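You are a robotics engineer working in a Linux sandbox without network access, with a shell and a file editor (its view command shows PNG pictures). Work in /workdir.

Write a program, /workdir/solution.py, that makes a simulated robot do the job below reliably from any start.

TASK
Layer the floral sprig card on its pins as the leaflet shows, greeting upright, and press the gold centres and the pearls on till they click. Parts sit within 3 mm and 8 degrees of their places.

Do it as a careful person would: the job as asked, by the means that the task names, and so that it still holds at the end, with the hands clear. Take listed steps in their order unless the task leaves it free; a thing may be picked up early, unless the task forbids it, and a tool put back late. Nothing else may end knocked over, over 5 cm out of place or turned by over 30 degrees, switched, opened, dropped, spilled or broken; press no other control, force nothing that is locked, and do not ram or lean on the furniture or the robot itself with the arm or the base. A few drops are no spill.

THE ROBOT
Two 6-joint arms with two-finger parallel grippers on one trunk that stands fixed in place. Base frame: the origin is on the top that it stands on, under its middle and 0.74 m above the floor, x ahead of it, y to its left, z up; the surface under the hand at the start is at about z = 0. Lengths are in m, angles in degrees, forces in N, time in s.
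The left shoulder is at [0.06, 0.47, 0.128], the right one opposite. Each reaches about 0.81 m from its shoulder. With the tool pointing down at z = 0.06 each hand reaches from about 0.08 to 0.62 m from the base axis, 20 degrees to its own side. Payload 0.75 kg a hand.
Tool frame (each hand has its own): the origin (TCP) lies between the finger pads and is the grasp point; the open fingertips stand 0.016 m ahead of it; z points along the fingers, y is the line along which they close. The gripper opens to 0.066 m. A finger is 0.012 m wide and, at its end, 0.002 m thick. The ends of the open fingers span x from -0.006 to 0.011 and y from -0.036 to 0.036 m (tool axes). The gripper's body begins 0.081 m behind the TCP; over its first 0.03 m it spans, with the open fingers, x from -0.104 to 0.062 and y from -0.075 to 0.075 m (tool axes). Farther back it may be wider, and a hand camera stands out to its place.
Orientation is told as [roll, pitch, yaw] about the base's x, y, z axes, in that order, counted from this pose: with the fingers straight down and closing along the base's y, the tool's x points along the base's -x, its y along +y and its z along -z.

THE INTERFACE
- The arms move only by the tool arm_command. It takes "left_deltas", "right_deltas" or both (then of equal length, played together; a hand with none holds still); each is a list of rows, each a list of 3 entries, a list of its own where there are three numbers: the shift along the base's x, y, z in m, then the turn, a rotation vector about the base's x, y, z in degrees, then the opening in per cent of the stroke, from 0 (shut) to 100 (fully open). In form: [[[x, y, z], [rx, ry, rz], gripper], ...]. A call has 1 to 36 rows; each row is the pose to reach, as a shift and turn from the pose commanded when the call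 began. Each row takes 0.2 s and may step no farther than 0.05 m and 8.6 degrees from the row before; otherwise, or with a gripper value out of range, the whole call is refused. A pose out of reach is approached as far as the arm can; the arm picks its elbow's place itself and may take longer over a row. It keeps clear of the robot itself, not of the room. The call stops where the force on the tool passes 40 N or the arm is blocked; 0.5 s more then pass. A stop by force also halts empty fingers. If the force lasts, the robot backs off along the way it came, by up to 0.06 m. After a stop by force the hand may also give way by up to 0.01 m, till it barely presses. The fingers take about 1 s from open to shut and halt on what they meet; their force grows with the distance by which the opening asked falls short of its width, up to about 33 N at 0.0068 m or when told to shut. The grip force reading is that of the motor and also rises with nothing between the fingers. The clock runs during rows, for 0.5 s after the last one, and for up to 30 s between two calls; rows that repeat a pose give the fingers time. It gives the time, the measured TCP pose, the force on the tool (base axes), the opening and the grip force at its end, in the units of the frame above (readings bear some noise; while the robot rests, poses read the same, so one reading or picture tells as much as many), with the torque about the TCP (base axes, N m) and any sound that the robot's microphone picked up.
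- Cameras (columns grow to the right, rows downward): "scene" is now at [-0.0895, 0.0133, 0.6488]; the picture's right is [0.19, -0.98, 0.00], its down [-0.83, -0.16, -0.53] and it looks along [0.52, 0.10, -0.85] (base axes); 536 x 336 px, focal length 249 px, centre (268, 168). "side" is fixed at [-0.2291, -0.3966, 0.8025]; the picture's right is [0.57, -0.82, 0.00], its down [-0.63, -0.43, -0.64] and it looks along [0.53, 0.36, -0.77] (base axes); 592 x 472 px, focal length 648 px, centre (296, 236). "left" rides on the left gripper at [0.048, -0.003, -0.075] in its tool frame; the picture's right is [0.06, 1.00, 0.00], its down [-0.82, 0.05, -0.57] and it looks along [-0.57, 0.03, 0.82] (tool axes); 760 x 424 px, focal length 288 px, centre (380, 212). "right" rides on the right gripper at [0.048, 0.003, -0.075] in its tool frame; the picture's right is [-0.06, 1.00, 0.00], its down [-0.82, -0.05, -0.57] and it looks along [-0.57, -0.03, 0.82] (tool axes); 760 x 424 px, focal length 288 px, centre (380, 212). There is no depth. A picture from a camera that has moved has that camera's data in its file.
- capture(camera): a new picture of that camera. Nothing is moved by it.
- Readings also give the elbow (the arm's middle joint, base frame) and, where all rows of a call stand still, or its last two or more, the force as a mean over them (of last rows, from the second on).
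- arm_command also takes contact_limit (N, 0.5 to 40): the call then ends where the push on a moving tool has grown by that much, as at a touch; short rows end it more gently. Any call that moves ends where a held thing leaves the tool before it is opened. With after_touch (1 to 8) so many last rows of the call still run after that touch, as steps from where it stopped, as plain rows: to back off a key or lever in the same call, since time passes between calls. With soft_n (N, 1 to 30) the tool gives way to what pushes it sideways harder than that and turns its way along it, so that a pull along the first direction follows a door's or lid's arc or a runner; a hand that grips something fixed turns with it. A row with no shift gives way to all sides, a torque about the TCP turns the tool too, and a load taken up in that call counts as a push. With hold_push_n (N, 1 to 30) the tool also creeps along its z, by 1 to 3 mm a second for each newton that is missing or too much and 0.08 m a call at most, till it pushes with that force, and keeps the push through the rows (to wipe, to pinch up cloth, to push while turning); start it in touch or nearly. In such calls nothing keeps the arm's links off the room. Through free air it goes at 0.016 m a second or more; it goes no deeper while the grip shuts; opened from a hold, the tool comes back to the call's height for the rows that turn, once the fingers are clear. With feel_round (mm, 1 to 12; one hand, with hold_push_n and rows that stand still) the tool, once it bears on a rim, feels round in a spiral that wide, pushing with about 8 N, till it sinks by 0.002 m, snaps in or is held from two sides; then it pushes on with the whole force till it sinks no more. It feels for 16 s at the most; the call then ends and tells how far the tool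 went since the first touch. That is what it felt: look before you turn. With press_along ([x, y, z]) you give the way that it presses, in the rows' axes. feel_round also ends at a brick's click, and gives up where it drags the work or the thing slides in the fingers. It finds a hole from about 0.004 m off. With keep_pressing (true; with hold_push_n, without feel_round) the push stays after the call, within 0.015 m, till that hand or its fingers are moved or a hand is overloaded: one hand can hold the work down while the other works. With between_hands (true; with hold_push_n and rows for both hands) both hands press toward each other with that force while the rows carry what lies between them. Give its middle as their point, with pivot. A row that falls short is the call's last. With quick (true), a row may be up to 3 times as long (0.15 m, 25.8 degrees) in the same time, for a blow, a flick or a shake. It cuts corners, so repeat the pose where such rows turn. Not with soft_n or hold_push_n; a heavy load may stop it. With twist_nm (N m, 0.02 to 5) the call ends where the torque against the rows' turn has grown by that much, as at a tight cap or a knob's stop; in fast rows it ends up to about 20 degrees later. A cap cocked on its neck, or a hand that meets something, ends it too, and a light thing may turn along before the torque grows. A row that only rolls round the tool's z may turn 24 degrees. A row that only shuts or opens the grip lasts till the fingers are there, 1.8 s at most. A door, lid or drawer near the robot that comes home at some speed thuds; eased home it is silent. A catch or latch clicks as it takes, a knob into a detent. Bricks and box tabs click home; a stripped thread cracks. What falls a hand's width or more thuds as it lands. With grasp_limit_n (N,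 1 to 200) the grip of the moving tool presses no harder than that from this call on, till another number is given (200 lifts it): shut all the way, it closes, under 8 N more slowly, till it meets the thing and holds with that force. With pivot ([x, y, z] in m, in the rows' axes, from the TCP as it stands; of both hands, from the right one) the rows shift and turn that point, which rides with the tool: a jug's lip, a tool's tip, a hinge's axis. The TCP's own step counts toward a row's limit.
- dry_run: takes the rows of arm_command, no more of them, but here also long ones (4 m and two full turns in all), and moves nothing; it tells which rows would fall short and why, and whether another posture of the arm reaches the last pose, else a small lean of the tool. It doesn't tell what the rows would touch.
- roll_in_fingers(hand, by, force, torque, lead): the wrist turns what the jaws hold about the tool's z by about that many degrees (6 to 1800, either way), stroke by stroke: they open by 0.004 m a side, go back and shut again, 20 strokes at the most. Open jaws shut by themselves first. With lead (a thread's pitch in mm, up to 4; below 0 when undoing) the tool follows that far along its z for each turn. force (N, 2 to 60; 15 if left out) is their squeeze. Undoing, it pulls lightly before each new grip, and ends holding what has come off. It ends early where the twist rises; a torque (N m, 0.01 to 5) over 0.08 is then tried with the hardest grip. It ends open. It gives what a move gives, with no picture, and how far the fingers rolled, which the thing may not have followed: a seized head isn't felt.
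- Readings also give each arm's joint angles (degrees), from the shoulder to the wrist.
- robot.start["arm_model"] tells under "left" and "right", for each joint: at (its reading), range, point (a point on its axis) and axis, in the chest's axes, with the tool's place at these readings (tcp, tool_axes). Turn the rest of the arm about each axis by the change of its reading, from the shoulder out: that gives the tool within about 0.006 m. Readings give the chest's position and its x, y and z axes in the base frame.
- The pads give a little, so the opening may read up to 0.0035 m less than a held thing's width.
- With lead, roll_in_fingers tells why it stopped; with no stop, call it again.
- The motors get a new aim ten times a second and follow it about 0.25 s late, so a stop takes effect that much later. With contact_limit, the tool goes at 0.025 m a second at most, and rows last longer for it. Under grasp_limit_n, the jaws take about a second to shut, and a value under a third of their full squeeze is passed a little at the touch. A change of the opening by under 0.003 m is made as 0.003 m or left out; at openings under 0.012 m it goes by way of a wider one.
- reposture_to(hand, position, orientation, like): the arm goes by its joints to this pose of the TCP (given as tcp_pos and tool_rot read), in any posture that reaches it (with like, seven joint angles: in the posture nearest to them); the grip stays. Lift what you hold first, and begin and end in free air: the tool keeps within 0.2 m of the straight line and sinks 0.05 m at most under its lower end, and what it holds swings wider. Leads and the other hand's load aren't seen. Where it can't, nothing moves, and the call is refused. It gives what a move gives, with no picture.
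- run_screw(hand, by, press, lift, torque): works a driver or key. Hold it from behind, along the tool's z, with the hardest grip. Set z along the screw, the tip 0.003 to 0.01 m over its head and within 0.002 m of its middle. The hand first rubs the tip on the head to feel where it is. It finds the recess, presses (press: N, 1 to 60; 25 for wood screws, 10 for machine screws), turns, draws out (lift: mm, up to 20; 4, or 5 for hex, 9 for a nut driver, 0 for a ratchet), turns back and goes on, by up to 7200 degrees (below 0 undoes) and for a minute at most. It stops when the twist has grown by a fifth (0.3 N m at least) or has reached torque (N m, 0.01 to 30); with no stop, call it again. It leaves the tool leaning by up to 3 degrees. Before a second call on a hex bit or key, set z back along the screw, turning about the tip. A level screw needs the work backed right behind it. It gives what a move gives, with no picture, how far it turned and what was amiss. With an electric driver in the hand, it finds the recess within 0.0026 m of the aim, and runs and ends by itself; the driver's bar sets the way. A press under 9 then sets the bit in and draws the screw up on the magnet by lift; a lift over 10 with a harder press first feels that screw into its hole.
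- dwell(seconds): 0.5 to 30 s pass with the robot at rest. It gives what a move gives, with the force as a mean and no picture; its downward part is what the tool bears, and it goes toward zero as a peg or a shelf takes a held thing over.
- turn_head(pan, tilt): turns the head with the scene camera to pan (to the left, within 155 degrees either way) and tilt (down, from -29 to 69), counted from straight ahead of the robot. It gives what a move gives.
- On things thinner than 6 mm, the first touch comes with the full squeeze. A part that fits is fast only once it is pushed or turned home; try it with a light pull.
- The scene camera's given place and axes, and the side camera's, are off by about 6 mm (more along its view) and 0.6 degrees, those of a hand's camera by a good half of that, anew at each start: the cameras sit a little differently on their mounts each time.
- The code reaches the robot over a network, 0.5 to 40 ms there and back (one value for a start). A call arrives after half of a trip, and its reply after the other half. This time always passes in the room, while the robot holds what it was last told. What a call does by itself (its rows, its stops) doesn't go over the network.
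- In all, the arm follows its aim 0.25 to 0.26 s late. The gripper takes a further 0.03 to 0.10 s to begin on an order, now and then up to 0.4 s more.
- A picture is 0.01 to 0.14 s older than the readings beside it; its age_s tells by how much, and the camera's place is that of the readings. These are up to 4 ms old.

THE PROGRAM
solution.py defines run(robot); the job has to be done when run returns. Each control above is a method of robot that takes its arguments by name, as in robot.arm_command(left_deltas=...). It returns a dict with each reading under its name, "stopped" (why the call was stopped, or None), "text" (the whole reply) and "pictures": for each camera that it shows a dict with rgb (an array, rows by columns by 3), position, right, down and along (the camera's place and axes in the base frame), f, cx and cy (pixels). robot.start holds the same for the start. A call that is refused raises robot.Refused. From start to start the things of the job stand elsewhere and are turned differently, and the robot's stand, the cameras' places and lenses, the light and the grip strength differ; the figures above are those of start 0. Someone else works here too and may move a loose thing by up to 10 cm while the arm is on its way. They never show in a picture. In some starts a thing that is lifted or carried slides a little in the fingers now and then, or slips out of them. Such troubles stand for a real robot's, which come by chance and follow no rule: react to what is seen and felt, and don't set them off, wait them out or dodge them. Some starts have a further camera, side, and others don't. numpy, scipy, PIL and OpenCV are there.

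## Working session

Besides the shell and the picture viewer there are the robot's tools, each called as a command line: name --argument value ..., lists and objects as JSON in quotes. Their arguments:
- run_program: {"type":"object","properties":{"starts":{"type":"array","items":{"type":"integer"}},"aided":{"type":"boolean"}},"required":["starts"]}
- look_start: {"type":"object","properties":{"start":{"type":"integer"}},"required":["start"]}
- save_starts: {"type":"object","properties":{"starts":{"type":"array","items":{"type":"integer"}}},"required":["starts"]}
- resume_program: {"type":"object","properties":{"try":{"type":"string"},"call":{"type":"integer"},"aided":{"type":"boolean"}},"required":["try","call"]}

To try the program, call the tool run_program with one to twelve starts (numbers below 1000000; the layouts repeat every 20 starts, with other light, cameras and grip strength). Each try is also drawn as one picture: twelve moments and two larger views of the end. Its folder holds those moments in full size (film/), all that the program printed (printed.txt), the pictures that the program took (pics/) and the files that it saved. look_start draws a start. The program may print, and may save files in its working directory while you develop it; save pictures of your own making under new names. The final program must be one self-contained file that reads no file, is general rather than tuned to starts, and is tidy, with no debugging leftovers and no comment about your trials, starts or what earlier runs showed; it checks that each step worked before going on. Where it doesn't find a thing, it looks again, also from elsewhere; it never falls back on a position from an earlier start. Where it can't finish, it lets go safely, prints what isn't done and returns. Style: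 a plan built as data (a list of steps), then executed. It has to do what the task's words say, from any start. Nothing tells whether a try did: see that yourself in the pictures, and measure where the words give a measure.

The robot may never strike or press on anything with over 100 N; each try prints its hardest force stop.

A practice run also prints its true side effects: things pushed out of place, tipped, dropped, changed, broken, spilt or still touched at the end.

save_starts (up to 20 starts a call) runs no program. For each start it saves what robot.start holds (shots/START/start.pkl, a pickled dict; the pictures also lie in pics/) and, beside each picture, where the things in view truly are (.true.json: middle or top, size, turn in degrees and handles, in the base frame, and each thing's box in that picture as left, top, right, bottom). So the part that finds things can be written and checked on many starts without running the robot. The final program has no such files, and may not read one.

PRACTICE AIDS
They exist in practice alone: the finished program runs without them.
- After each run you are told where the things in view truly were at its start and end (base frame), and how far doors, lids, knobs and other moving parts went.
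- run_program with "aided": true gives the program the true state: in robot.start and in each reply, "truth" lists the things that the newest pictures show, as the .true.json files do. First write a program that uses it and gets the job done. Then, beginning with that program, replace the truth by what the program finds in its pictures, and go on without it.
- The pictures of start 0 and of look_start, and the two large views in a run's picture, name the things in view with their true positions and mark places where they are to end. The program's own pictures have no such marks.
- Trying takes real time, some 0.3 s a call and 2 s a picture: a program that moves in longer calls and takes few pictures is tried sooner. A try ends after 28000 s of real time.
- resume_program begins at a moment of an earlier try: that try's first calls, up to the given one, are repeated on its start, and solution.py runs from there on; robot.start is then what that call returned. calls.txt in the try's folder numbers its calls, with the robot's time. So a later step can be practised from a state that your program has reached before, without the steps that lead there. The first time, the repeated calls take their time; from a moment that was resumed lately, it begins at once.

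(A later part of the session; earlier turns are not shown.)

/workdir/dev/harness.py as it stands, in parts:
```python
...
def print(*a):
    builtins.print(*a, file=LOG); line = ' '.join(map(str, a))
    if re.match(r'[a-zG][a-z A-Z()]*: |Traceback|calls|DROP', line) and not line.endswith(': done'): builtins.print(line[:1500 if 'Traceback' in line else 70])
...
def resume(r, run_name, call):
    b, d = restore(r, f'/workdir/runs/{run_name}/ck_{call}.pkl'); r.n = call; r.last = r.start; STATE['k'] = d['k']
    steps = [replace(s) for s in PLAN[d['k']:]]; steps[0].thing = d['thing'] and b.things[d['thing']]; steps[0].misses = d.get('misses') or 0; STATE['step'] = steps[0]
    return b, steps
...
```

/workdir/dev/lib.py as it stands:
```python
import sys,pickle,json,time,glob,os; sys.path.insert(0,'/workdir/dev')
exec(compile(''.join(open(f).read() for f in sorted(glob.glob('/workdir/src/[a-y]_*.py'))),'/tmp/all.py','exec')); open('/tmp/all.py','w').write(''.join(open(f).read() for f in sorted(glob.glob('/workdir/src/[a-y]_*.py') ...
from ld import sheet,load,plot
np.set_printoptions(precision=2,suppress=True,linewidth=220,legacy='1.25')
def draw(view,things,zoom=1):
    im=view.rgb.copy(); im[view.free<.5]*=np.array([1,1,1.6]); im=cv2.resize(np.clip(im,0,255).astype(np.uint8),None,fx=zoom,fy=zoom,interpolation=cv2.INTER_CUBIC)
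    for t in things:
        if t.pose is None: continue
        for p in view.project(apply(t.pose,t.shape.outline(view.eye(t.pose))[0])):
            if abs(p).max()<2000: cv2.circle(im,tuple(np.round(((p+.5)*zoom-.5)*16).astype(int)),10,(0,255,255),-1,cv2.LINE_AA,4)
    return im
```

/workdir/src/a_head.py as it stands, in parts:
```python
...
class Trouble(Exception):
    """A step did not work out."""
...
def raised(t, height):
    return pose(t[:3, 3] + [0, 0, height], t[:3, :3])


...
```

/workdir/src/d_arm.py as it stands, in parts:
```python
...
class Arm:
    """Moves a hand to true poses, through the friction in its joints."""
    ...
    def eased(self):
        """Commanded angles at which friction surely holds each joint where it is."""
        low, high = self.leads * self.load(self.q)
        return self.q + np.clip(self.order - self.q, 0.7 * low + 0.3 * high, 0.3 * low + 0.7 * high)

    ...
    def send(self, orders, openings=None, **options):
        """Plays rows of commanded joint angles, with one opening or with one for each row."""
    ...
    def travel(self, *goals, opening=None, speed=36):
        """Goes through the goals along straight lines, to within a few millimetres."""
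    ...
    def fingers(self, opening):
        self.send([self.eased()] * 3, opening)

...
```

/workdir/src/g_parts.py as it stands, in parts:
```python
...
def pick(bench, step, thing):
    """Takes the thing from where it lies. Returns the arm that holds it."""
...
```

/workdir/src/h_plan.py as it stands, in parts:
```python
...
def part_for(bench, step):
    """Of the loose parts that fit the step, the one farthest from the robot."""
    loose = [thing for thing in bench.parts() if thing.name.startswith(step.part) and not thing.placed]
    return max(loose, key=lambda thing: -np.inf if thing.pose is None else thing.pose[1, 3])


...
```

run_program --starts '[37,38,39,40,41,42,43,44,45,46,47,48]' --aided true

```text
start 37: the program ran to its end; ended at 593 s after 387 calls; force stops 0; side effects: sprig pink small broken; picture: runs/030_start37/film.png
truly, at the start (base frame, m): inked panel middle [0.198, 0.22, 0.024], turned -90.0 degrees; sprig stem middle [0.325, 0.223, 0.023], turned -90.0 degrees; leaf pair middle [0.343, -0.305, 0.022], turned -90.0 degrees; large pink blossom middle [0.255, -0.227, 0.026], turned -90.0 degrees; small pink blossom middle [0.167, -0.156, 0.025], turned -90.0 degrees; leaf pair middle [0.255, -0.305, 0.022], turned -90.0 degrees; large orange blossom middle [0.167, -0.227, 0.026], turned -90.0 degrees; small orange blossom middle [0.343, -0.156, 0.025], turned -90.0 degrees; leaf pair middle [0.167, -0.305, 0.022], turned -90.0 degrees; large yellow blossom middle [0.343, -0.227, 0.026], turned -90.0 degrees; small yellow blossom middle [0.255, -0.156, 0.025], turned -90.0 degrees; greeting banner middle [0.366, -0.01, 0.025], turned -90.0 degrees; gold flower centre middle [0.31, 0.09, 0.016],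 turned -90.0 degrees; gold flower centre middle [0.38, -0.086, 0.016], turned -4.0 degrees; gold flower centre middle [0.384, 0.116, 0.016], turned 64.0 degrees; white pearl middle [0.364, 0.061, 0.015], turned -107.0 degrees
truly, at the end (base frame, m): inked panel middle [0.207, -0.011, 0.015], turned -90.0 degrees; sprig stem middle [0.208, -0.01, 0.018], turned -90.0 degrees; leaf pair middle [0.212, 0.033, 0.02], turned -162.0 degrees; large pink blossom middle [0.212, 0.031, 0.026], turned -90.0 degrees; small pink blossom middle [0.166, -0.156, 0.025], turned -90.0 degrees; leaf pair middle [0.228, -0.013, 0.02], turned 172.0 degrees; large orange blossom middle [0.229, -0.014, 0.026], turned -71.0 degrees; small orange blossom middle [0.343, -0.156, 0.025], turned -90.0 degrees; leaf pair middle [0.215, -0.057, 0.02], turned 154.0 degrees; large yellow blossom middle [0.216, -0.058, 0.026], turned -54.0 degrees; small yellow blossom middle [0.255, -0.156, 0.025], turned -90.0 degrees; greeting banner middle [0.366, -0.01, 0.025], turned -90.0 degrees; gold flower centre middle [0.31, 0.09, 0.016], turned -90.0 degrees; gold flower centre middle [0.38, -0.086, 0.016], turned -4.0 degrees; gold flower centre middle [0.384, 0.116, 0.016], turned 64.0 degrees; white pearl middle [0.364, 0.061, 0.015], turned -107.0 degrees
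small pink (pink pin): it is not in the fingers
small pink (pink pin): it was not found
small pink (pink pin): it was not found
Gave up: small pink (pink pin) failed 3 times. Not done: small pink (p
calls 387 pics 110 real 800 cpu 83

start 38: the program ran to its end; ended at 949 s after 730 calls; force stops 0; side effects: none; picture: runs/030_start38/film.png
truly, at the start (base frame, m): inked panel middle [0.198, 0.22, 0.024], turned -90.0 degrees; sprig stem middle [0.325, 0.223, 0.023], turned -90.0 degrees; leaf pair middle [0.343, -0.305, 0.022], turned -90.0 degrees; large pink blossom middle [0.255, -0.227, 0.026], turned -90.0 degrees; small pink blossom middle [0.167, -0.156, 0.025], turned -90.0 degrees; leaf pair middle [0.255, -0.305, 0.022], turned -90.0 degrees; large orange blossom middle [0.167, -0.227, 0.026], turned -90.0 degrees; small orange blossom middle [0.343, -0.156, 0.025], turned -90.0 degrees; leaf pair middle [0.167, -0.305, 0.022], turned -90.0 degrees; large yellow blossom middle [0.343, -0.227, 0.026], turned -90.0 degrees; small yellow blossom middle [0.255, -0.156, 0.025], turned -90.0 degrees; greeting banner middle [0.366, -0.01, 0.025], turned -90.0 degrees; gold flower centre middle [0.378, 0.2, 0.016], turned -23.0 degrees; gold flower centre middle [0.355, -0.116, 0.016], turned -9.0 degrees; gold flower centre middle [0.387, -0.091, 0.016], turned -51.0 degrees; white pearl middle [0.374, 0.096, 0.015], turned -157.0 degrees
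truly, at the end (base frame, m): inked panel middle [0.207, -0.01, 0.015], turned -90.0 degrees; sprig stem middle [0.208, -0.009, 0.018], turned -90.0 degrees; leaf pair middle [0.212, 0.033, 0.02], turned -162.0 degrees; large pink blossom middle [0.212, 0.031, 0.026], turned -89.0 degrees; small pink blossom middle [0.213, 0.032, 0.029], turned -54.0 degrees; leaf pair middle [0.228, -0.012, 0.02], turned 172.0 degrees; large orange blossom middle [0.228, -0.013, 0.026], turned -71.0 degrees; small orange blossom middle [0.229, -0.013, 0.029], turned -34.0 degrees; leaf pair middle [0.215, -0.056, 0.02], turned 155.0 degrees; large yellow blossom middle [0.216, -0.057, 0.026], turned -55.0 degrees; small yellow blossom middle [0.215, -0.057, 0.029], turned -89.0 degrees; greeting banner middle [0.165, -0.011, 0.019], turned -90.0 degrees; gold flower centre middle [0.212, 0.033, 0.036], turned 133.0 degrees; gold flower centre middle [0.228, -0.012, 0.036], turned -5.0 degrees; gold flower centre middle [0.215, -0.056, 0.036], turned -83.0 degrees; white pearl middle [0.165, 0.031, 0.027], turned -153.0 degrees
centre (pink pin): it missed its pins
calls 730 pics 177 real 1350 cpu 53

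start 39: the program ran to its end; ended at 966 s after 782 calls; force stops 0; side effects: none; picture: runs/030_start39/film.png
truly, at the start (base frame, m): inked panel middle [0.198, 0.22, 0.024], turned -90.0 degrees; sprig stem middle [0.325, 0.223, 0.023], turned -90.0 degrees; leaf pair middle [0.343, -0.305, 0.022], turned -90.0 degrees; large pink blossom middle [0.255, -0.227, 0.026], turned -90.0 degrees; small pink blossom middle [0.167, -0.156, 0.025], turned -90.0 degrees; leaf pair middle [0.255, -0.305, 0.022], turned -90.0 degrees; large orange blossom middle [0.167, -0.227, 0.026], turned -90.0 degrees; small orange blossom middle [0.343, -0.156, 0.025], turned -90.0 degrees; leaf pair middle [0.167, -0.305, 0.022], turned -90.0 degrees; large yellow blossom middle [0.343, -0.227, 0.026], turned -90.0 degrees; small yellow blossom middle [0.255, -0.156, 0.025], turned -90.0 degrees; greeting banner middle [0.366, -0.01, 0.025], turned -90.0 degrees; gold flower centre middle [0.375, 0.177, 0.016], turned 104.0 degrees; gold flower centre middle [0.382, 0.068, 0.016], turned 81.0 degrees; gold flower centre middle [0.334, -0.092, 0.016], turned 108.0 degrees; white pearl middle [0.384, -0.163, 0.015], turned 177.0 degrees
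truly, at the end (base frame, m): inked panel middle [0.207, -0.01, 0.015], turned -90.0 degrees; sprig stem middle [0.208, -0.01, 0.018], turned -90.0 degrees; leaf pair middle [0.212, 0.032, 0.02], turned -162.0 degrees; large pink blossom middle [0.212, 0.031, 0.026], turned -89.0 degrees; small pink blossom middle [0.213, 0.031, 0.029], turned -54.0 degrees; leaf pair middle [0.228, -0.012, 0.02], turned 172.0 degrees; large orange blossom middle [0.229, -0.014, 0.026], turned -73.0 degrees; small orange blossom middle [0.229, -0.013, 0.029], turned -37.0 degrees; leaf pair middle [0.215, -0.057, 0.02], turned -26.0 degrees; large yellow blossom middle [0.216, -0.057, 0.026], turned -55.0 degrees; small yellow blossom middle [0.216, -0.058, 0.029], turned -91.0 degrees; greeting banner middle [0.165, -0.011, 0.019], turned -90.0 degrees; gold flower centre middle [0.229, -0.012, 0.036], turned 47.0 degrees; gold flower centre middle [0.212, 0.033, 0.036], turned 122.0 degrees; gold flower centre middle [0.216, -0.056, 0.036], turned 122.0 degrees; white pearl middle [0.165, 0.031, 0.027], turned 120.0 degrees
panel: it missed its pin
centre (yellow pin): it is not where it was
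banner: something is in the way
banner: the fingers missed it
banner: the fingers missed it
banner: the fingers missed it
calls 782 pics 185 real 1403 cpu 65

start 40: the program ran to its end; ended at 793 s after 635 calls; force stops 0; side effects: none; picture: runs/030_start40/film.png
truly, at the start (base frame, m): inked panel middle [0.198, 0.22, 0.024], turned -90.0 degrees; sprig stem middle [0.325, 0.223, 0.023], turned -90.0 degrees; leaf pair middle [0.343, -0.305, 0.022], turned -90.0 degrees; large pink blossom middle [0.255, -0.227, 0.026], turned -90.0 degrees; small pink blossom middle [0.167, -0.156, 0.025], turned -90.0 degrees; leaf pair middle [0.255, -0.305, 0.022], turned -90.0 degrees; large orange blossom middle [0.167, -0.227, 0.026], turned -90.0 degrees; small orange blossom middle [0.343, -0.156, 0.025], turned -90.0 degrees; leaf pair middle [0.167, -0.305, 0.022], turned -90.0 degrees; large yellow blossom middle [0.343, -0.227, 0.026], turned -90.0 degrees; small yellow blossom middle [0.255, -0.156, 0.025], turned -90.0 degrees; greeting banner middle [0.366, -0.01, 0.025], turned -90.0 degrees; gold flower centre middle [0.355, -0.097, 0.016], turned 70.0 degrees; gold flower centre middle [0.387, -0.114, 0.016], turned -179.0 degrees; gold flower centre middle [0.31, -0.01, 0.016], turned -90.0 degrees; white pearl middle [0.38, 0.124, 0.015], turned 123.0 degrees
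truly, at the end (base frame, m): inked panel middle [0.207, -0.01, 0.015], turned -90.0 degrees; sprig stem middle [0.208, -0.009, 0.018], turned -90.0 degrees; leaf pair middle [0.212, 0.032, 0.02], turned -161.0 degrees; large pink blossom middle [0.212, 0.031, 0.026], turned -91.0 degrees; small pink blossom middle [0.211, 0.032, 0.029], turned -126.0 degrees; leaf pair middle [0.228, -0.012, 0.02], turned 172.0 degrees; large orange blossom middle [0.229, -0.013, 0.026], turned -73.0 degrees; small orange blossom middle [0.229, -0.013, 0.029], turned -35.0 degrees; leaf pair middle [0.215, -0.056, 0.02], turned -26.0 degrees; large yellow blossom middle [0.216, -0.057, 0.026], turned -55.0 degrees; small yellow blossom middle [0.215, -0.057, 0.029], turned -161.0 degrees; greeting banner middle [0.165, -0.011, 0.019], turned -90.0 degrees; gold flower centre middle [0.228, -0.012, 0.036], turned 76.0 degrees; gold flower centre middle [0.212, 0.033, 0.036], turned 103.0 degrees; gold flower centre middle [0.215, -0.056, 0.036], turned -108.0 degrees; white pearl middle [0.165, 0.031, 0.027], turned 126.0 degrees
large pink (pink pin): it is not in the fingers
calls 635 pics 164 real 1256 cpu 47

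start 41: the program ran to its end; ended at 862 s after 674 calls; force stops 0; side effects: none; picture: runs/030_start41/film.png
truly, at the start (base frame, m): inked panel middle [0.198, 0.22, 0.024], turned -90.0 degrees; sprig stem middle [0.325, 0.223, 0.023], turned -90.0 degrees; leaf pair middle [0.343, -0.305, 0.022], turned -90.0 degrees; large pink blossom middle [0.255, -0.227, 0.026], turned -90.0 degrees; small pink blossom middle [0.167, -0.156, 0.025], turned -90.0 degrees; leaf pair middle [0.255, -0.305, 0.022], turned -90.0 degrees; large orange blossom middle [0.167, -0.227, 0.026], turned -90.0 degrees; small orange blossom middle [0.343, -0.156, 0.025], turned -90.0 degrees; leaf pair middle [0.167, -0.305, 0.022], turned -90.0 degrees; large yellow blossom middle [0.343, -0.227, 0.026], turned -90.0 degrees; small yellow blossom middle [0.255, -0.156, 0.025], turned -90.0 degrees; greeting banner middle [0.366, -0.01, 0.025], turned -90.0 degrees; gold flower centre middle [0.385, 0.162, 0.016], turned 162.0 degrees; gold flower centre middle [0.31, 0.04, 0.016], turned -90.0 degrees; gold flower centre middle [0.31, -0.01, 0.016], turned -90.0 degrees; white pearl middle [0.31, -0.06, 0.015], turned -90.0 degrees
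truly, at the end (base frame, m): inked panel middle [0.207, -0.011, 0.015], turned -91.0 degrees; sprig stem middle [0.208, -0.009, 0.018], turned -90.0 degrees; leaf pair middle [0.212, 0.032, 0.02], turned -162.0 degrees; large pink blossom middle [0.213, 0.032, 0.026], turned -89.0 degrees; small pink blossom middle [0.213, 0.032, 0.029], turned -54.0 degrees; leaf pair middle [0.228, -0.012, 0.02], turned 172.0 degrees; large orange blossom middle [0.229, -0.014, 0.026], turned -71.0 degrees; small orange blossom middle [0.229, -0.013, 0.029], turned -35.0 degrees; leaf pair middle [0.216, -0.057, 0.02], turned -25.0 degrees; large yellow blossom middle [0.216, -0.058, 0.026], turned -56.0 degrees; small yellow blossom middle [0.216, -0.057, 0.029], turned -89.0 degrees; greeting banner middle [0.165, -0.011, 0.019], turned -90.0 degrees; gold flower centre middle [0.213, 0.033, 0.036], turned -118.0 degrees; gold flower centre middle [0.229, -0.012, 0.036], turned -127.0 degrees; gold flower centre middle [0.216, -0.056, 0.036], turned -29.0 degrees; white pearl middle [0.166, -0.051, 0.027], turned -86.0 degrees
calls 674 pics 163 real 1286 cpu 44

start 42: the program ran to its end; ended at 797 s after 599 calls; force stops 0; side effects: none; picture: runs/030_start42/film.png
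truly, at the start (base frame, m): inked panel middle [0.248, 0.27, 0.024], turned -90.0 degrees; sprig stem middle [0.375, 0.273, 0.023], turned -90.0 degrees; leaf pair middle [0.393, -0.255, 0.022], turned -90.0 degrees; large pink blossom middle [0.305, -0.177, 0.026], turned -90.0 degrees; small pink blossom middle [0.217, -0.106, 0.025], turned -90.0 degrees; leaf pair middle [0.305, -0.255, 0.022], turned -90.0 degrees; large orange blossom middle [0.217, -0.177, 0.026], turned -90.0 degrees; small orange blossom middle [0.393, -0.106, 0.025], turned -90.0 degrees; leaf pair middle [0.217, -0.255, 0.022], turned -90.0 degrees; large yellow blossom middle [0.393, -0.177, 0.026], turned -90.0 degrees; small yellow blossom middle [0.305, -0.106, 0.025], turned -90.0 degrees; greeting banner middle [0.416, 0.04, 0.025], turned -90.0 degrees; gold flower centre middle [0.428, 0.217, 0.016], turned 35.0 degrees; gold flower centre middle [0.428, 0.182, 0.016], turned -104.0 degrees; gold flower centre middle [0.36, 0.04, 0.016], turned -90.0 degrees; white pearl middle [0.435, -0.185, 0.015], turned 33.0 degrees
truly, at the end (base frame, m): inked panel middle [0.257, 0.04, 0.015], turned -90.0 degrees; sprig stem middle [0.258, 0.041, 0.018], turned -90.0 degrees; leaf pair middle [0.262, 0.083, 0.02], turned 19.0 degrees; large pink blossom middle [0.263, 0.082, 0.026], turned -89.0 degrees; small pink blossom middle [0.263, 0.083, 0.029], turned -55.0 degrees; leaf pair middle [0.278, 0.038, 0.02], turned -7.0 degrees; large orange blossom middle [0.279, 0.038, 0.026], turned -70.0 degrees; small orange blossom middle [0.279, 0.038, 0.029], turned -35.0 degrees; leaf pair middle [0.265, -0.006, 0.02], turned 154.0 degrees; large yellow blossom middle [0.266, -0.006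, 0.026], turned -54.0 degrees; small yellow blossom middle [0.265, -0.007, 0.029], turned -90.0 degrees; greeting banner middle [0.215, 0.041, 0.019], turned -90.0 degrees; gold flower centre middle [0.262, 0.084, 0.036], turned 14.0 degrees; gold flower centre middle [0.278, 0.039, 0.036], turned -138.0 degrees; gold flower centre middle [0.265, -0.005, 0.036], turned -126.0 degrees; white pearl middle [0.347, -0.21, 0.015], turned 8.0 degrees
pearl (left pin): it is not where it was
pearl (left pin): it is out of reach
pearl (left pin): it is out of reach
pearl (left pin): it is out of reach
pearl (left pin): it is out of reach
pearl (left pin): it is out of reach
pearl (left pin): it is out of reach
pearl (left pin): it is out of reach
pearl (left pin): it is out of reach
pearl (left pin): it is out of reach
pearl (left pin): it is out of reach
pearl (left pin): it is out of reach
pearl (left pin): it is out of reach
pearl (left pin): it is out of reach
pearl (left pin): it is out of reach
Gave up: pearl (left pin) failed 15 times. Not done: pearl (left pin),
calls 599 pics 152 real 1156 cpu 69

start 43: the program ran to its end; ended at 871 s after 668 calls; force stops 0; side effects: none; picture: runs/030_start43/film.png
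truly, at the start (base frame, m): inked panel middle [0.198, 0.22, 0.024], turned -90.0 degrees; sprig stem middle [0.325, 0.223, 0.023], turned -90.0 degrees; leaf pair middle [0.343, -0.305, 0.022], turned -90.0 degrees; large pink blossom middle [0.255, -0.227, 0.026], turned -90.0 degrees; small pink blossom middle [0.167, -0.156, 0.025], turned -90.0 degrees; leaf pair middle [0.255, -0.305, 0.022], turned -90.0 degrees; large orange blossom middle [0.167, -0.227, 0.026], turned -90.0 degrees; small orange blossom middle [0.343, -0.156, 0.025], turned -90.0 degrees; leaf pair middle [0.167, -0.305, 0.022], turned -90.0 degrees; large yellow blossom middle [0.343, -0.227, 0.026], turned -90.0 degrees; small yellow blossom middle [0.255, -0.156, 0.025], turned -90.0 degrees; greeting banner middle [0.366, -0.01, 0.025], turned -90.0 degrees; gold flower centre middle [0.31, 0.09, 0.016], turned -90.0 degrees; gold flower centre middle [0.367, 0.114, 0.016], turned 158.0 degrees; gold flower centre middle [0.364, -0.09, 0.016], turned 161.0 degrees; white pearl middle [0.384, -0.061, 0.015], turned 115.0 degrees
truly, at the end (base frame, m): inked panel middle [0.207, -0.01, 0.015], turned -90.0 degrees; sprig stem middle [0.208, -0.01, 0.018], turned -90.0 degrees; leaf pair middle [0.213, 0.032, 0.02], turned -162.0 degrees; large pink blossom middle [0.212, 0.031, 0.026], turned -90.0 degrees; small pink blossom middle [0.212, 0.032, 0.029], turned -126.0 degrees; leaf pair middle [0.228, -0.013, 0.02], turned 173.0 degrees; large orange blossom middle [0.229, -0.013, 0.026], turned -72.0 degrees; small orange blossom middle [0.227, -0.012, 0.029], turned 180.0 degrees; leaf pair middle [0.215, -0.056, 0.02], turned -24.0 degrees; large yellow blossom middle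 [0.216, -0.057, 0.026], turned -55.0 degrees; small yellow blossom middle [0.215, -0.057, 0.029], turned -90.0 degrees; greeting banner middle [0.165, -0.011, 0.019], turned -90.0 degrees; gold flower centre middle [0.215, -0.056, 0.036], turned -127.0 degrees; gold flower centre middle [0.212, 0.033, 0.036], turned 102.0 degrees; gold flower centre middle [0.228, -0.012, 0.036], turned 168.0 degrees; white pearl middle [0.165, 0.031, 0.027], turned -2.0 degrees
calls 668 pics 160 real 1265 cpu 45

start 44: the program ran to its end; ended at 1105 s after 822 calls; force stops 0; side effects: none; picture: runs/030_start44/film.png
truly, at the start (base frame, m): inked panel middle [0.248, 0.27, 0.024], turned -90.0 degrees; sprig stem middle [0.375, 0.273, 0.023], turned -90.0 degrees; leaf pair middle [0.393, -0.255, 0.022], turned -90.0 degrees; large pink blossom middle [0.305, -0.177, 0.026], turned -90.0 degrees; small pink blossom middle [0.217, -0.106, 0.025], turned -90.0 degrees; leaf pair middle [0.305, -0.255, 0.022], turned -90.0 degrees; large orange blossom middle [0.217, -0.177, 0.026], turned -90.0 degrees; small orange blossom middle [0.393, -0.106, 0.025], turned -90.0 degrees; leaf pair middle [0.217, -0.255, 0.022], turned -90.0 degrees; large yellow blossom middle [0.393, -0.177, 0.026], turned -90.0 degrees; small yellow blossom middle [0.305, -0.106, 0.025], turned -90.0 degrees; greeting banner middle [0.416, 0.04, 0.025], turned -90.0 degrees; gold flower centre middle [0.423, 0.183, 0.016], turned 65.0 degrees; gold flower centre middle [0.438, -0.103, 0.016], turned 100.0 degrees; gold flower centre middle [0.412, 0.15, 0.016], turned -116.0 degrees; white pearl middle [0.357, 0.007, 0.015], turned -170.0 degrees
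truly, at the end (base frame, m): inked panel middle [0.251, 0.04, 0.015], turned -92.0 degrees; sprig stem middle [0.251, 0.041, 0.018], turned -91.0 degrees; leaf pair middle [0.257, 0.083, 0.02], turned 17.0 degrees; large pink blossom middle [0.257, 0.081, 0.026], turned -93.0 degrees; small pink blossom middle [0.256, 0.083, 0.029], turned 88.0 degrees; leaf pair middle [0.272, 0.037, 0.02], turned -9.0 degrees; large orange blossom middle [0.272, 0.036, 0.026], turned -72.0 degrees; small orange blossom middle [0.272, 0.036, 0.029], turned -37.0 degrees; leaf pair middle [0.258, -0.006, 0.02], turned 150.0 degrees; large yellow blossom middle [0.258, -0.008, 0.026], turned -56.0 degrees; small yellow blossom middle [0.258, -0.007, 0.029], turned -90.0 degrees; greeting banner middle [0.209, 0.041, 0.019], turned -91.0 degrees; gold flower centre middle [0.272, 0.037, 0.036], turned 4.0 degrees; gold flower centre middle [0.257, 0.083, 0.036], turned 103.0 degrees; gold flower centre middle [0.258, -0.006, 0.036], turned -169.0 degrees; white pearl middle [0.349, 0.004, 0.015], turned -171.0 degrees
pearl (left pin): it is not where it was
pearl (left pin): something is in the way
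pearl (left pin): it is not where it was
pearl (left pin): it is not where it was
pearl (left pin): it is not where it was
pearl (left pin): it would not come up
pearl (left pin): it would not come up
pearl (left pin): it would not come up
pearl (left pin): it is not where it was
pearl (left pin): it would not come up
pearl (left pin): it would not come up
pearl (left pin): it would not come up
pearl (left pin): it would not come up
pearl (left pin): it would not come up
pearl (left pin): it would not come up
Gave up: pearl (left pin) failed 15 times. Not done: pearl (left pin),
calls 822 pics 181 real 1696 cpu 106

start 45: the program ran to its end; ended at 1298 s after 1004 calls; force stops 0; side effects: none; picture: runs/030_start45/film.png
truly, at the start (base frame, m): inked panel middle [0.298, 0.22, 0.024], turned -90.0 degrees; sprig stem middle [0.425, 0.223, 0.023], turned -90.0 degrees; leaf pair middle [0.443, -0.305, 0.022], turned -90.0 degrees; large pink blossom middle [0.355, -0.227, 0.026], turned -90.0 degrees; small pink blossom middle [0.267, -0.156, 0.025], turned -90.0 degrees; leaf pair middle [0.355, -0.305, 0.022], turned -90.0 degrees; large orange blossom middle [0.267, -0.227, 0.026], turned -90.0 degrees; small orange blossom middle [0.443, -0.156, 0.025], turned -90.0 degrees; leaf pair middle [0.267, -0.305, 0.022], turned -90.0 degrees; large yellow blossom middle [0.443, -0.227, 0.026], turned -90.0 degrees; small yellow blossom middle [0.355, -0.156, 0.025], turned -90.0 degrees; greeting banner middle [0.466, -0.01, 0.025], turned -90.0 degrees; gold flower centre middle [0.476, 0.102, 0.016], turned 167.0 degrees; gold flower centre middle [0.41, 0.04, 0.016], turned -90.0 degrees; gold flower centre middle [0.41, -0.01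, 0.016], turned -90.0 degrees; white pearl middle [0.471, -0.108, 0.015], turned 172.0 degrees
truly, at the end (base frame, m): inked panel middle [0.307, -0.011, 0.015], turned -91.0 degrees; sprig stem middle [0.308, -0.01, 0.018], turned -90.0 degrees; leaf pair middle [0.312, 0.032, 0.02], turned -162.0 degrees; large pink blossom middle [0.312, 0.031, 0.026], turned -90.0 degrees; small pink blossom middle [0.312, 0.032, 0.029], turned -55.0 degrees; leaf pair middle [0.328, -0.013, 0.02], turned 172.0 degrees; large orange blossom middle [0.328, -0.014, 0.026], turned -70.0 degrees; small orange blossom middle [0.328, -0.013, 0.029], turned -109.0 degrees; leaf pair middle [0.315, -0.057, 0.02], turned 155.0 degrees; large yellow blossom middle [0.315, -0.057, 0.026], turned -54.0 degrees; small yellow blossom middle [0.315, -0.057, 0.029], turned -89.0 degrees; greeting banner middle [0.264, -0.011, 0.019], turned -90.0 degrees; gold flower centre middle [0.312, 0.033, 0.036], turned -103.0 degrees; gold flower centre middle [0.315, -0.056, 0.036], turned -89.0 degrees; gold flower centre middle [0.328, -0.012, 0.036], turned -66.0 degrees; white pearl middle [0.265, 0.031, 0.027], turned 116.0 degrees
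centre (orange pin): something is in the way
centre (yellow pin): it has to be taken anew
centre (yellow pin): it missed its pins
centre (yellow pin): it has to be taken anew
banner: the fingers missed it
banner: the fingers missed it
banner: the fingers missed it
banner: the fingers missed it
banner: the fingers missed it
banner: the fingers missed it
banner: something is in the way
banner: it has to be taken anew
banner: it lies the other way round
calls 1004 pics 214 real 1782 cpu 89

start 46: the program ran to its end; ended at 869 s after 674 calls; force stops 0; side effects: none; picture: runs/030_start46/film.png
truly, at the start (base frame, m): inked panel middle [0.198, 0.22, 0.024], turned -90.0 degrees; sprig stem middle [0.325, 0.223, 0.023], turned -90.0 degrees; leaf pair middle [0.343, -0.305, 0.022], turned -90.0 degrees; large pink blossom middle [0.255, -0.227, 0.026], turned -90.0 degrees; small pink blossom middle [0.167, -0.156, 0.025], turned -90.0 degrees; leaf pair middle [0.255, -0.305, 0.022], turned -90.0 degrees; large orange blossom middle [0.167, -0.227, 0.026], turned -90.0 degrees; small orange blossom middle [0.343, -0.156, 0.025], turned -90.0 degrees; leaf pair middle [0.167, -0.305, 0.022], turned -90.0 degrees; large yellow blossom middle [0.343, -0.227, 0.026], turned -90.0 degrees; small yellow blossom middle [0.255, -0.156, 0.025], turned -90.0 degrees; greeting banner middle [0.366, -0.01, 0.025], turned -90.0 degrees; gold flower centre middle [0.31, 0.09, 0.016], turned -90.0 degrees; gold flower centre middle [0.351, -0.101, 0.016], turned 83.0 degrees; gold flower centre middle [0.385, 0.18, 0.016], turned -133.0 degrees; white pearl middle [0.366, 0.06, 0.015], turned 29.0 degrees
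truly, at the end (base frame, m): inked panel middle [0.207, -0.01, 0.015], turned -90.0 degrees; sprig stem middle [0.208, -0.009, 0.018], turned -90.0 degrees; leaf pair middle [0.212, 0.033, 0.02], turned -161.0 degrees; large pink blossom middle [0.212, 0.032, 0.026], turned -90.0 degrees; small pink blossom middle [0.211, 0.032, 0.029], turned -126.0 degrees; leaf pair middle [0.228, -0.012, 0.02], turned 172.0 degrees; large orange blossom middle [0.228, -0.013, 0.026], turned -73.0 degrees; small orange blossom middle [0.228, -0.013, 0.029], turned -108.0 degrees; leaf pair middle [0.215, -0.056, 0.02], turned -25.0 degrees; large yellow blossom middle [0.216, -0.057, 0.026], turned -54.0 degrees; small yellow blossom middle [0.216, -0.057, 0.029], turned -17.0 degrees; greeting banner middle [0.165, -0.01, 0.019], turned -90.0 degrees; gold flower centre middle [0.215, -0.056, 0.036], turned -128.0 degrees; gold flower centre middle [0.228, -0.012, 0.036], turned 87.0 degrees; gold flower centre middle [0.212, 0.033, 0.036], turned -51.0 degrees; white pearl middle [0.165, -0.051, 0.027], turned 132.0 degrees
calls 674 pics 158 real 1302 cpu 43

start 47: the program ran to its end; ended at 955 s after 682 calls; force stops 0; side effects: none; picture: runs/030_start47/film.png
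truly, at the start (base frame, m): inked panel middle [0.248, 0.27, 0.024], turned -90.0 degrees; sprig stem middle [0.375, 0.273, 0.023], turned -90.0 degrees; leaf pair middle [0.393, -0.255, 0.022], turned -90.0 degrees; large pink blossom middle [0.305, -0.177, 0.026], turned -90.0 degrees; small pink blossom middle [0.217, -0.106, 0.025], turned -90.0 degrees; leaf pair middle [0.305, -0.255, 0.022], turned -90.0 degrees; large orange blossom middle [0.217, -0.177, 0.026], turned -90.0 degrees; small orange blossom middle [0.393, -0.106, 0.025], turned -90.0 degrees; leaf pair middle [0.217, -0.255, 0.022], turned -90.0 degrees; large yellow blossom middle [0.393, -0.177, 0.026], turned -90.0 degrees; small yellow blossom middle [0.305, -0.106, 0.025], turned -90.0 degrees; greeting banner middle [0.416, 0.04, 0.025], turned -90.0 degrees; gold flower centre middle [0.426, 0.154, 0.016], turned -171.0 degrees; gold flower centre middle [0.376, 0.005, 0.016], turned 119.0 degrees; gold flower centre middle [0.398, -0.04, 0.016], turned -2.0 degrees; white pearl middle [0.428, -0.089, 0.015], turned 160.0 degrees
truly, at the end (base frame, m): inked panel middle [0.257, 0.04, 0.015], turned -90.0 degrees; sprig stem middle [0.258, 0.041, 0.018], turned -90.0 degrees; leaf pair middle [0.262, 0.083, 0.02], turned 18.0 degrees; large pink blossom middle [0.262, 0.082, 0.026], turned -88.0 degrees; small pink blossom middle [0.263, 0.083, 0.029], turned -54.0 degrees; leaf pair middle [0.279, 0.038, 0.02], turned -7.0 degrees; large orange blossom middle [0.279, 0.037, 0.026], turned -72.0 degrees; small orange blossom middle [0.278, 0.038, 0.029], turned -108.0 degrees; leaf pair middle [0.265, -0.006, 0.02], turned 155.0 degrees; large yellow blossom middle [0.266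, -0.007, 0.026], turned -56.0 degrees; small yellow blossom middle [0.265, -0.007, 0.029], turned -90.0 degrees; greeting banner middle [0.215, 0.041, 0.019], turned -90.0 degrees; gold flower centre middle [0.262, 0.083, 0.036], turned -155.0 degrees; gold flower centre middle [0.265, -0.006, 0.036], turned 92.0 degrees; gold flower centre middle [0.278, 0.038, 0.036], turned 63.0 degrees; white pearl middle [0.38, -0.062, 0.015], turned -128.0 degrees
pearl (left pin): it is not where it was
pearl (left pin): it has to be taken anew
pearl (left pin): the left arm cannot reach [106. 126.  62.]
pearl (left pin): the left arm cannot reach [107. 126.  62.]
pearl (left pin): the left arm cannot reach [107. 126.  62.]
pearl (left pin): the left arm cannot reach [109. 126.  62.]
pearl (left pin): the left arm cannot reach [110. 126.  62.]
pearl (left pin): the left arm cannot reach [110. 126.  62.]
pearl (left pin): the left arm cannot reach [110. 126.  57.]
pearl (left pin): the left arm cannot reach [110. 127.  57.]
pearl (left pin): the left arm cannot reach [111. 127.  58.]
pearl (left pin): the left arm cannot reach [111. 127.  59.]
pearl (left pin): the left arm cannot reach [111. 127.  59.]
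pearl (left pin): the left arm cannot reach [111. 127.  59.]
pearl (left pin): the left arm cannot reach [111. 127.  60.]
Gave up: pearl (left pin) failed 15 times. Not done: pearl (left pin),
calls 682 pics 171 real 1450 cpu 121

start 48: the program ran to its end; ended at 388 s after 211 calls; force stops 0; side effects: none; picture: runs/030_start48/film.png
truly, at the start (base frame, m): inked panel middle [0.148, 0.22, 0.024], turned -90.0 degrees; sprig stem middle [0.275, 0.223, 0.023], turned -90.0 degrees; leaf pair middle [0.293, -0.305, 0.022], turned -90.0 degrees; large pink blossom middle [0.205, -0.227, 0.026], turned -90.0 degrees; small pink blossom middle [0.117, -0.156, 0.025], turned -90.0 degrees; leaf pair middle [0.205, -0.305, 0.022], turned -90.0 degrees; large orange blossom middle [0.117, -0.227, 0.026], turned -90.0 degrees; small orange blossom middle [0.293, -0.156, 0.025], turned -90.0 degrees; leaf pair middle [0.117, -0.305, 0.022], turned -90.0 degrees; large yellow blossom middle [0.293, -0.227, 0.026], turned -90.0 degrees; small yellow blossom middle [0.205, -0.156, 0.025], turned -90.0 degrees; greeting banner middle [0.316, -0.01, 0.025], turned -90.0 degrees; gold flower centre middle [0.26, 0.09, 0.016], turned -90.0 degrees; gold flower centre middle [0.314, 0.077, 0.016], turned -137.0 degrees; gold flower centre middle [0.326, -0.098, 0.016], turned 10.0 degrees; white pearl middle [0.334, -0.05, 0.015], turned 33.0 degrees
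truly, at the end (base frame, m): inked panel middle [0.158, -0.009, 0.027], turned -90.0 degrees; sprig stem middle [0.275, 0.223, 0.023], turned -90.0 degrees; leaf pair middle [0.293, -0.305, 0.022], turned -90.0 degrees; large pink blossom middle [0.205, -0.227, 0.026], turned -90.0 degrees; small pink blossom middle [0.117, -0.156, 0.025], turned -90.0 degrees; leaf pair middle [0.205, -0.305, 0.022], turned -90.0 degrees; large orange blossom middle [0.117, -0.227, 0.026], turned -90.0 degrees; small orange blossom middle [0.293, -0.156, 0.025], turned -90.0 degrees; leaf pair middle [0.117, -0.305, 0.022], turned -90.0 degrees; large yellow blossom middle [0.293, -0.227, 0.026], turned -90.0 degrees; small yellow blossom middle [0.205, -0.156, 0.025], turned -90.0 degrees; greeting banner middle [0.316, -0.01, 0.025], turned -90.0 degrees; gold flower centre middle [0.26, 0.09, 0.016], turned -90.0 degrees; gold flower centre middle [0.314, 0.077, 0.016], turned -138.0 degrees; gold flower centre middle [0.326, -0.098, 0.016], turned 10.0 degrees; white pearl middle [0.334, -0.05, 0.015], turned 33.0 degrees
panel: it sits askew
panel: it is not where it was
panel: it is not where it was
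panel: it is not where it was
panel: it is not where it was
panel: it is not where it was
panel: it is not where it was
panel: it is not where it was
panel: it is not where it was
panel: it is not where it was
panel: it is not where it was
panel: it is not where it was
panel: it is not where it was
panel: it is not where it was
panel: it is not where it was
Gave up: panel failed 15 times. Not done: panel, stem, leaves (pink pi
calls 211 pics 79 real 358 cpu 11
```

```bash
cd /workdir; grep -n "small pink\|squeezed" runs/030_start37/log.txt | cut -c1-200 | tail -22; n=$(grep -n "grasp small pink" runs/030_start37/log.txt | head -1 | cut -d: -f1); sed -n "$n,$((n+16))p" runs/030_start37/log.txt | cut -c1-220; grep -h -A0 "squeezed (12" runs/030*/log.txt runs/028*/printed.txt | awk '{printf "%.1f %s %s\n", $3, $5, $7}' | sort -n | awk '{a[$1]=a[$1]" "$2"/"$3} END{for(k in a) print k, a[k]}' | sort -n
```

```text
19:map {'card': [0.0, -0.0], 'mat': [-0.0, 50.0], 'panel': [-229.0, -10.0], 'banner': [-1.0, 156.0], 'large pink': [215.0, 45.0], 'large orange': [215.0, -42.0], 'large yellow': [216.0, 135.0], 'small
28:  squeezed (20,) opening 1.1 pinch 23.0
50:  squeezed (7, 9.664170738907846) opening 14.1 pinch 6.1
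73:  squeezed (6, 9.35) opening 14.1 pinch 6.2
99:  squeezed (6, 9.35) opening 14.1 pinch 4.0
121:  squeezed (6, 9.35) opening 14.1 pinch 6.7
144:  squeezed (12, 38.495289073197924) opening 38.4 pinch 0.9
166:  squeezed (12, 32.76805474312101) opening 32.1 pinch 1.6
187:  squeezed (12, 28.2054510462226) opening 29.6 pinch 8.9
202: grasp small pink right at [144.6 -40.7  21. ] yaw -18 lean 0 width 31.4
204:   examine small pink True 62 65 moved [-0.  0.  0.] to [144.5 -40.6  21. ] [0. 0. 0.]
209:  squeezed (12, 27.889820408407722) opening 27.9 pinch 0.1
212:small pink (pink pin): it is not in the fingers
219:   locate small pink [143. -40.] False truth [([146.0, -42.0, 25.0], 0.0, 0, [0.021, 0.03])] cpu 12
226:   locate small pink [  0 135] False truth [([146.0, -42.0, 25.0], 0.0, 0, [0.021, 0.03])] cpu 11
230:   locate small pink [145. -44.] False truth [([146.0, -42.0, 25.0], 0.0, 0, [0.021, 0.03])] cpu 11
237:small pink (pink pin): it was not found
243:   locate small pink [143. -40.] False truth [([146.0, -42.0, 25.0], 0.0, 0, [0.021, 0.03])] cpu 11
246:   locate small pink [  0 135] False truth [([146.0, -42.0, 25.0], 0.0, 0, [0.021, 0.03])] cpu 10
250:   locate small pink [146. -44.] False truth [([146.0, -42.0, 25.0], 0.0, 0, [0.021, 0.03])] cpu 10
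257:small pink (pink pin): it was not found
258:Gave up: small pink (pink pin) failed 3 times. Not done: small pink (pink pin), small orange (orange pin), small yellow (yellow pin), centre (pink pin), centre (orange pin), centre (yellow pin), b
 grasp small pink right at [144.6 -40.7  21. ] yaw -18 lean 0 width 31.4
  look 77 call 313 r at [144. -40.  59.] innov [-0.39  0.12 -0.15] hits 868 / 1085
   examine small pink True 62 65 moved [-0.  0.  0.] to [144.5 -40.6  21. ] [0. 0. 0.]
  look 78 call 316 r at [145. -38.  30.] innov [0.13 0.21 0.12] hits 742 / 926
  settle True xy [1.6 0.2] z [-5.5 -0.1] rot [0.4 0.3 0.1] F [ 2. -1.  3.]
  settle True xy [0.2] z [-0.1] rot [0.4 0.3 0.1] F [ 2. -1.  3.]
   call 319 ['heard: crack', 'stopped in row 3 (right hand): the held thing left the tool; the commanded pose is now the measured one']
  squeezed (12, 27.889820408407722) opening 27.9 pinch 0.1
  settle True xy [0.  0.6] z [8.  1.3] rot [-0.1 -0.5  0.1] F [-2.  1. -8.]
  look 79 call 323 r at [144. -39.  55.] innov [-0.06 -0.2   0.03] hits 690 / 930 grip [-0.65  0.9   3.45] is [142.63 -39.74  51.27] [ 0.3  1.  -0.2] 11 72
small pink (pink pin): it is not in the fingers
  TROUBLE truth [([146.0, -42.0, 25.0], 0.0, 0, [0.021, 0.03])]
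CHECKPOINT 323 step 8 clock 417.9
  look 80 call 324 r at [144. -39.  55.] innov [-0.06  0.02  0.1 ] hits 693 / 924 grip [-0.65  0.9   3.45] is [142.57 -39.72  51.38] [ 0.3  1.  -0.2] 13 72
CHECKPOINT 324 step 8 clock 417.9
  look 81 call 327 r at [177. -49.  87.] innov [-0.03  0.01 -0.19] hits 861 / 1073
  look 82 call 329 r at [114. -32.  88.] innov [-0.28  0.02 -0.2 ] hits 1023 / 1193
0.0  / / / / / / / / / / / / / / / / / / / / / / / / / / / / / / / / / / / / / / / / / / / / / / / / / / / / / / / / / / / / / / / / / / / / / / / / / / / / / / / / / / / / / / / / / / / / / / / / / / / / / / / / / / / / / / / / / / / / / / / / / / /
20.4  21.6/10.4 21.7/9.2 21.8/11.1 21.8/8.7 21.8/9.5 21.8/9.7 21.9/7.5 21.9/8.4 21.9/9.3 22.0/6.8 22.0/8.4 22.0/8.5 22.0/9.2 22.0/9.2 22.1/8.5 22.2/7.4 22.2/7.6 22.2/8.0 22.3/6.1
23.7  24.8/6.7 24.8/7.3 24.8/7.4 24.8/7.7 24.8/7.9 24.8/8.5 24.9/6.5 24.9/6.6 24.9/6.7 24.9/7.9 24.9/8.0 25.0/6.4 25.0/7.1 25.1/6.2 25.2/7.3 25.2/7.5 25.3/6.0 25.3/6.9 25.3/7.5 25.4/4.5
27.9  27.9/0.1 28.2/2.3 28.2/5.5 28.3/5.7 28.3/6.2 28.4/4.5 28.4/5.5 28.4/6.5 28.5/4.8 28.5/6.3 28.6/4.8 28.6/5.1 28.6/5.6 28.7/5.6 28.7/5.8 28.8/4.3 28.8/4.6 28.8/4.8 28.8/5.7 29.1/3.8 29.1/4.4
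28.2  29.4/9.7 29.6/8.7 29.6/8.9 29.8/10.5 29.8/8.9 29.8/9.0 29.9/10.3 29.9/8.9 29.9/9.6 30.0/7.4 30.0/7.6 30.0/8.0 30.0/8.1 30.0/9.7 30.1/7.5 30.1/8.9 30.2/8.6 30.2/8.6 30.2/8.8 30.2/9.5 30.4/7.6
32.8  31.4/1.4 31.6/1.1 31.9/1.2 31.9/1.3 31.9/1.4 31.9/1.4 31.9/1.9 32.0/1.6 32.0/1.8 32.1/1.0 32.1/1.5 32.1/1.6 32.1/1.7 32.3/1.7 32.3/2.0 32.4/0.5 32.5/1.0 32.5/1.3 32.5/1.3 32.6/1.0 32.6/1.4
38.5  37.2/0.4 37.4/0.6 37.4/0.8 37.4/1.7 37.5/0.9 37.5/0.9 37.5/1.3 37.5/1.3 37.5/1.6 37.6/1.0 37.8/1.2 37.8/1.2 37.9/0.9 38.0/0.5 38.0/0.6 38.1/0.9 38.1/1.0 38.2/17.0 38.4/0.6 38.4/0.9 38.4/1.0 38.5/1.2
```

```bash
cd /workdir; python3 dev/show.py 030_start37 78 79 81 82 raw=1 crop=200,20,560,260 z=2 && cp v/s.png v/s1.png; grep -n "squeezed (12, 38" -A3 runs/030_start37/log.txt | cut -c1-160; grep -h "crack" runs/0*/log.txt runs/0*/printed.txt | head; grep -n "31[789]\|320" runs/030_start37/calls.txt | cut -c1-250 | head
```

```text
144:  squeezed (12, 38.495289073197924) opening 38.4 pinch 0.9
145-  settle True xy [0.  0.7] z [8.  1.2] rot [-0.6 -0.7 -0. ] F [-4.  3. -6.]
146-  look 55 call 224 r at [215.  50.  53.] innov [ 0.14 -0.02 -0.05] hits 518 / 584 grip [-0.84  1.13  3.79] is [213.42  49.46  49.63] [ 3.2  1.5 -0.3] 117 12
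147-  look 56 call 227 r at [-43.   6.  46.] innov [-1.33  0.26  0.09] hits 367 / 412 grip [-0.96  1.15  3.99] is [-44.2    5.02  42.13] [-0.1  0.4  0.2] 107 12
   call 319 ['heard: crack', 'stopped in row 3 (right hand): the held thing left the tool; the commanded pose is now the measured one']
230:230 318.3 s arm_command
231:231 319.2 s arm_command
232:232 320.8 s arm_command
317:317 412.3 s arm_command
318:318 413.6 s arm_command
319:319 414.6 s arm_command
320:320 415.9 s arm_command
```

View /workdir/v/s1.png

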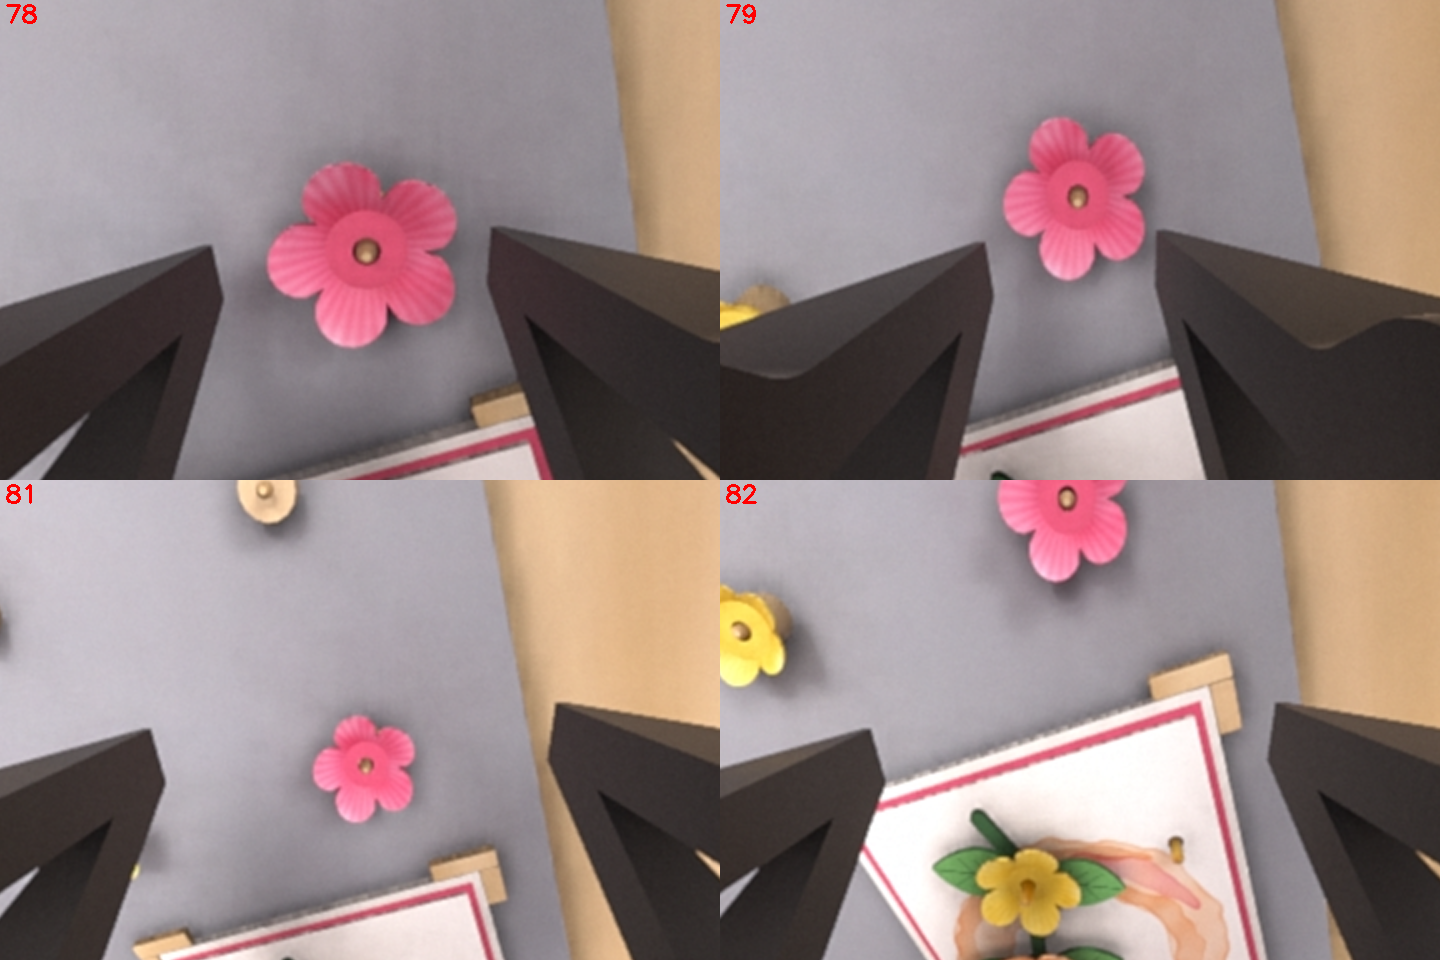

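```bash
cd /workdir; ls runs/030_start37/ck_*; cat dev/sq.py | head -30; cat > dev/sq2.py <<'E'
def sweep(a, force, opening):
    w = a.opening - 14; builtins.print('width', round(w, 1))
    for f in (1.5, 3, 4, 5, 6, 7, 8, 10, 12, 15, 20):
        out = []
        for _ in range(2):
            try: a.send([a.eased()] * 5, w - 7, grasp_limit_n=f)
            except Trouble: out.append('stop')
            out.append((round(a.opening, 1), a.pinch, a.robot.last.get('heard')))
        builtins.print(' ', f, out)
        if 'crack' in str(out): break
    a.fingers(w + 10); a.travel(raised(a.hand, 40)); a.fingers(60)
    raise Trouble('x')
Arm.squeeze = sweep
def main(r):
    b, steps = resume(r, RUN, CALL)
    for s in steps[:6]:
        t = part_for(b, s); builtins.print(t.name)
        try: pick(b, s, t)
        except Trouble as e: pass
E
grep CHECKPOINT runs/030_start37/log.txt | head -12
```

```text
runs/030_start37/ck_112.pkl
runs/030_start37/ck_151.pkl
runs/030_start37/ck_179.pkl
runs/030_start37/ck_211.pkl
runs/030_start37/ck_248.pkl
runs/030_start37/ck_282.pkl
runs/030_start37/ck_29.pkl
runs/030_start37/ck_311.pkl
runs/030_start37/ck_323.pkl
runs/030_start37/ck_324.pkl
runs/030_start37/ck_355.pkl
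runs/030_start37/ck_74.pkl
__name__='x'; exec(open('/workdir/dev/show.py').read())
ims=[]
for run,ks in (('014_start0',(3,7,11,15,19,23)),('011_start0',(5,6))):
  looks,moves=load(run)
  for k in ks:
    st=looks[k]; v,T=mkview(st); t=T[st['held']]; hand=st['after']; j=k-2 if run[2]=='4' else 4; P0=looks[j]['things_after'][t.name]; H0=looks[k-1]['after'] if run[2]=='4' else raised(looks[4]['after'],-4.5)
    g0=inverse(H0)@P0; axis=g0[1,:3].copy(); axis[2]=0; axis=unit(axis); sp=t.shape.span(np.zeros(3),np.arctan2(axis[1],axis[0])-np.pi/2)[1]; res=[]
    for th in (2,2.5,3,3.5,4,4.5,5):
      for s in (st['opening']+np.array([0,.5,1,1.5]))/sp if run[2]=='4' else [1]:
        sh=t.shape.gripped(axis,s); sh.thickness=th
        tr=replace(t,shape=sh,pose=hand@g0,doubt=spread(1.5,0.7,4,4))
        m=align(v,[tr],spread(0,0,0,0),np.zeros(3),reaches_for(10))[2][tr]
        e=v.misfit(tr.pose,*v.trace(tr,3,v.free)[:3])[0]
        res.append((np.sum(1/(1+(e/.5)**2))/m.shown,s,m,th,tr))
    b=max(res,key=lambda r:r[0]); tr=b[4]; print(k,t.name,'s*span-open',round(b[1]*sp-st['opening'],2),b[2],'th',b[3],[round(max(r[0] for r in res if r[3]==th),2) for th in (2,2.5,3,3.5,4,4.5,5)],(inverse(hand)@tr.pose)[:3,3],g0[:3,3],'tilt',round(tilt(tr.pose)/DEG,1))
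    c=v.project(tr.pose[:3,3][None])[0]*6; x,y=c.astype(int); v.free[:]=1; ims.append(draw(v,[tr],6)[y-190:y+190,x-190:x+190])
sheet(ims,'s',4,rot=False)
CHECKPOINT 29 step 0 clock 44.0
CHECKPOINT 74 step 1 clock 120.2
CHECKPOINT 112 step 2 clock 164.4
CHECKPOINT 151 step 3 clock 213.6
CHECKPOINT 179 step 4 clock 250.2
CHECKPOINT 211 step 5 clock 292.5
CHECKPOINT 248 step 6 clock 336.3
CHECKPOINT 282 step 7 clock 374.0
CHECKPOINT 311 step 8 clock 404.4
CHECKPOINT 323 step 8 clock 417.9
CHECKPOINT 324 step 8 clock 417.9
CHECKPOINT 355 step 8 clock 503.5
```

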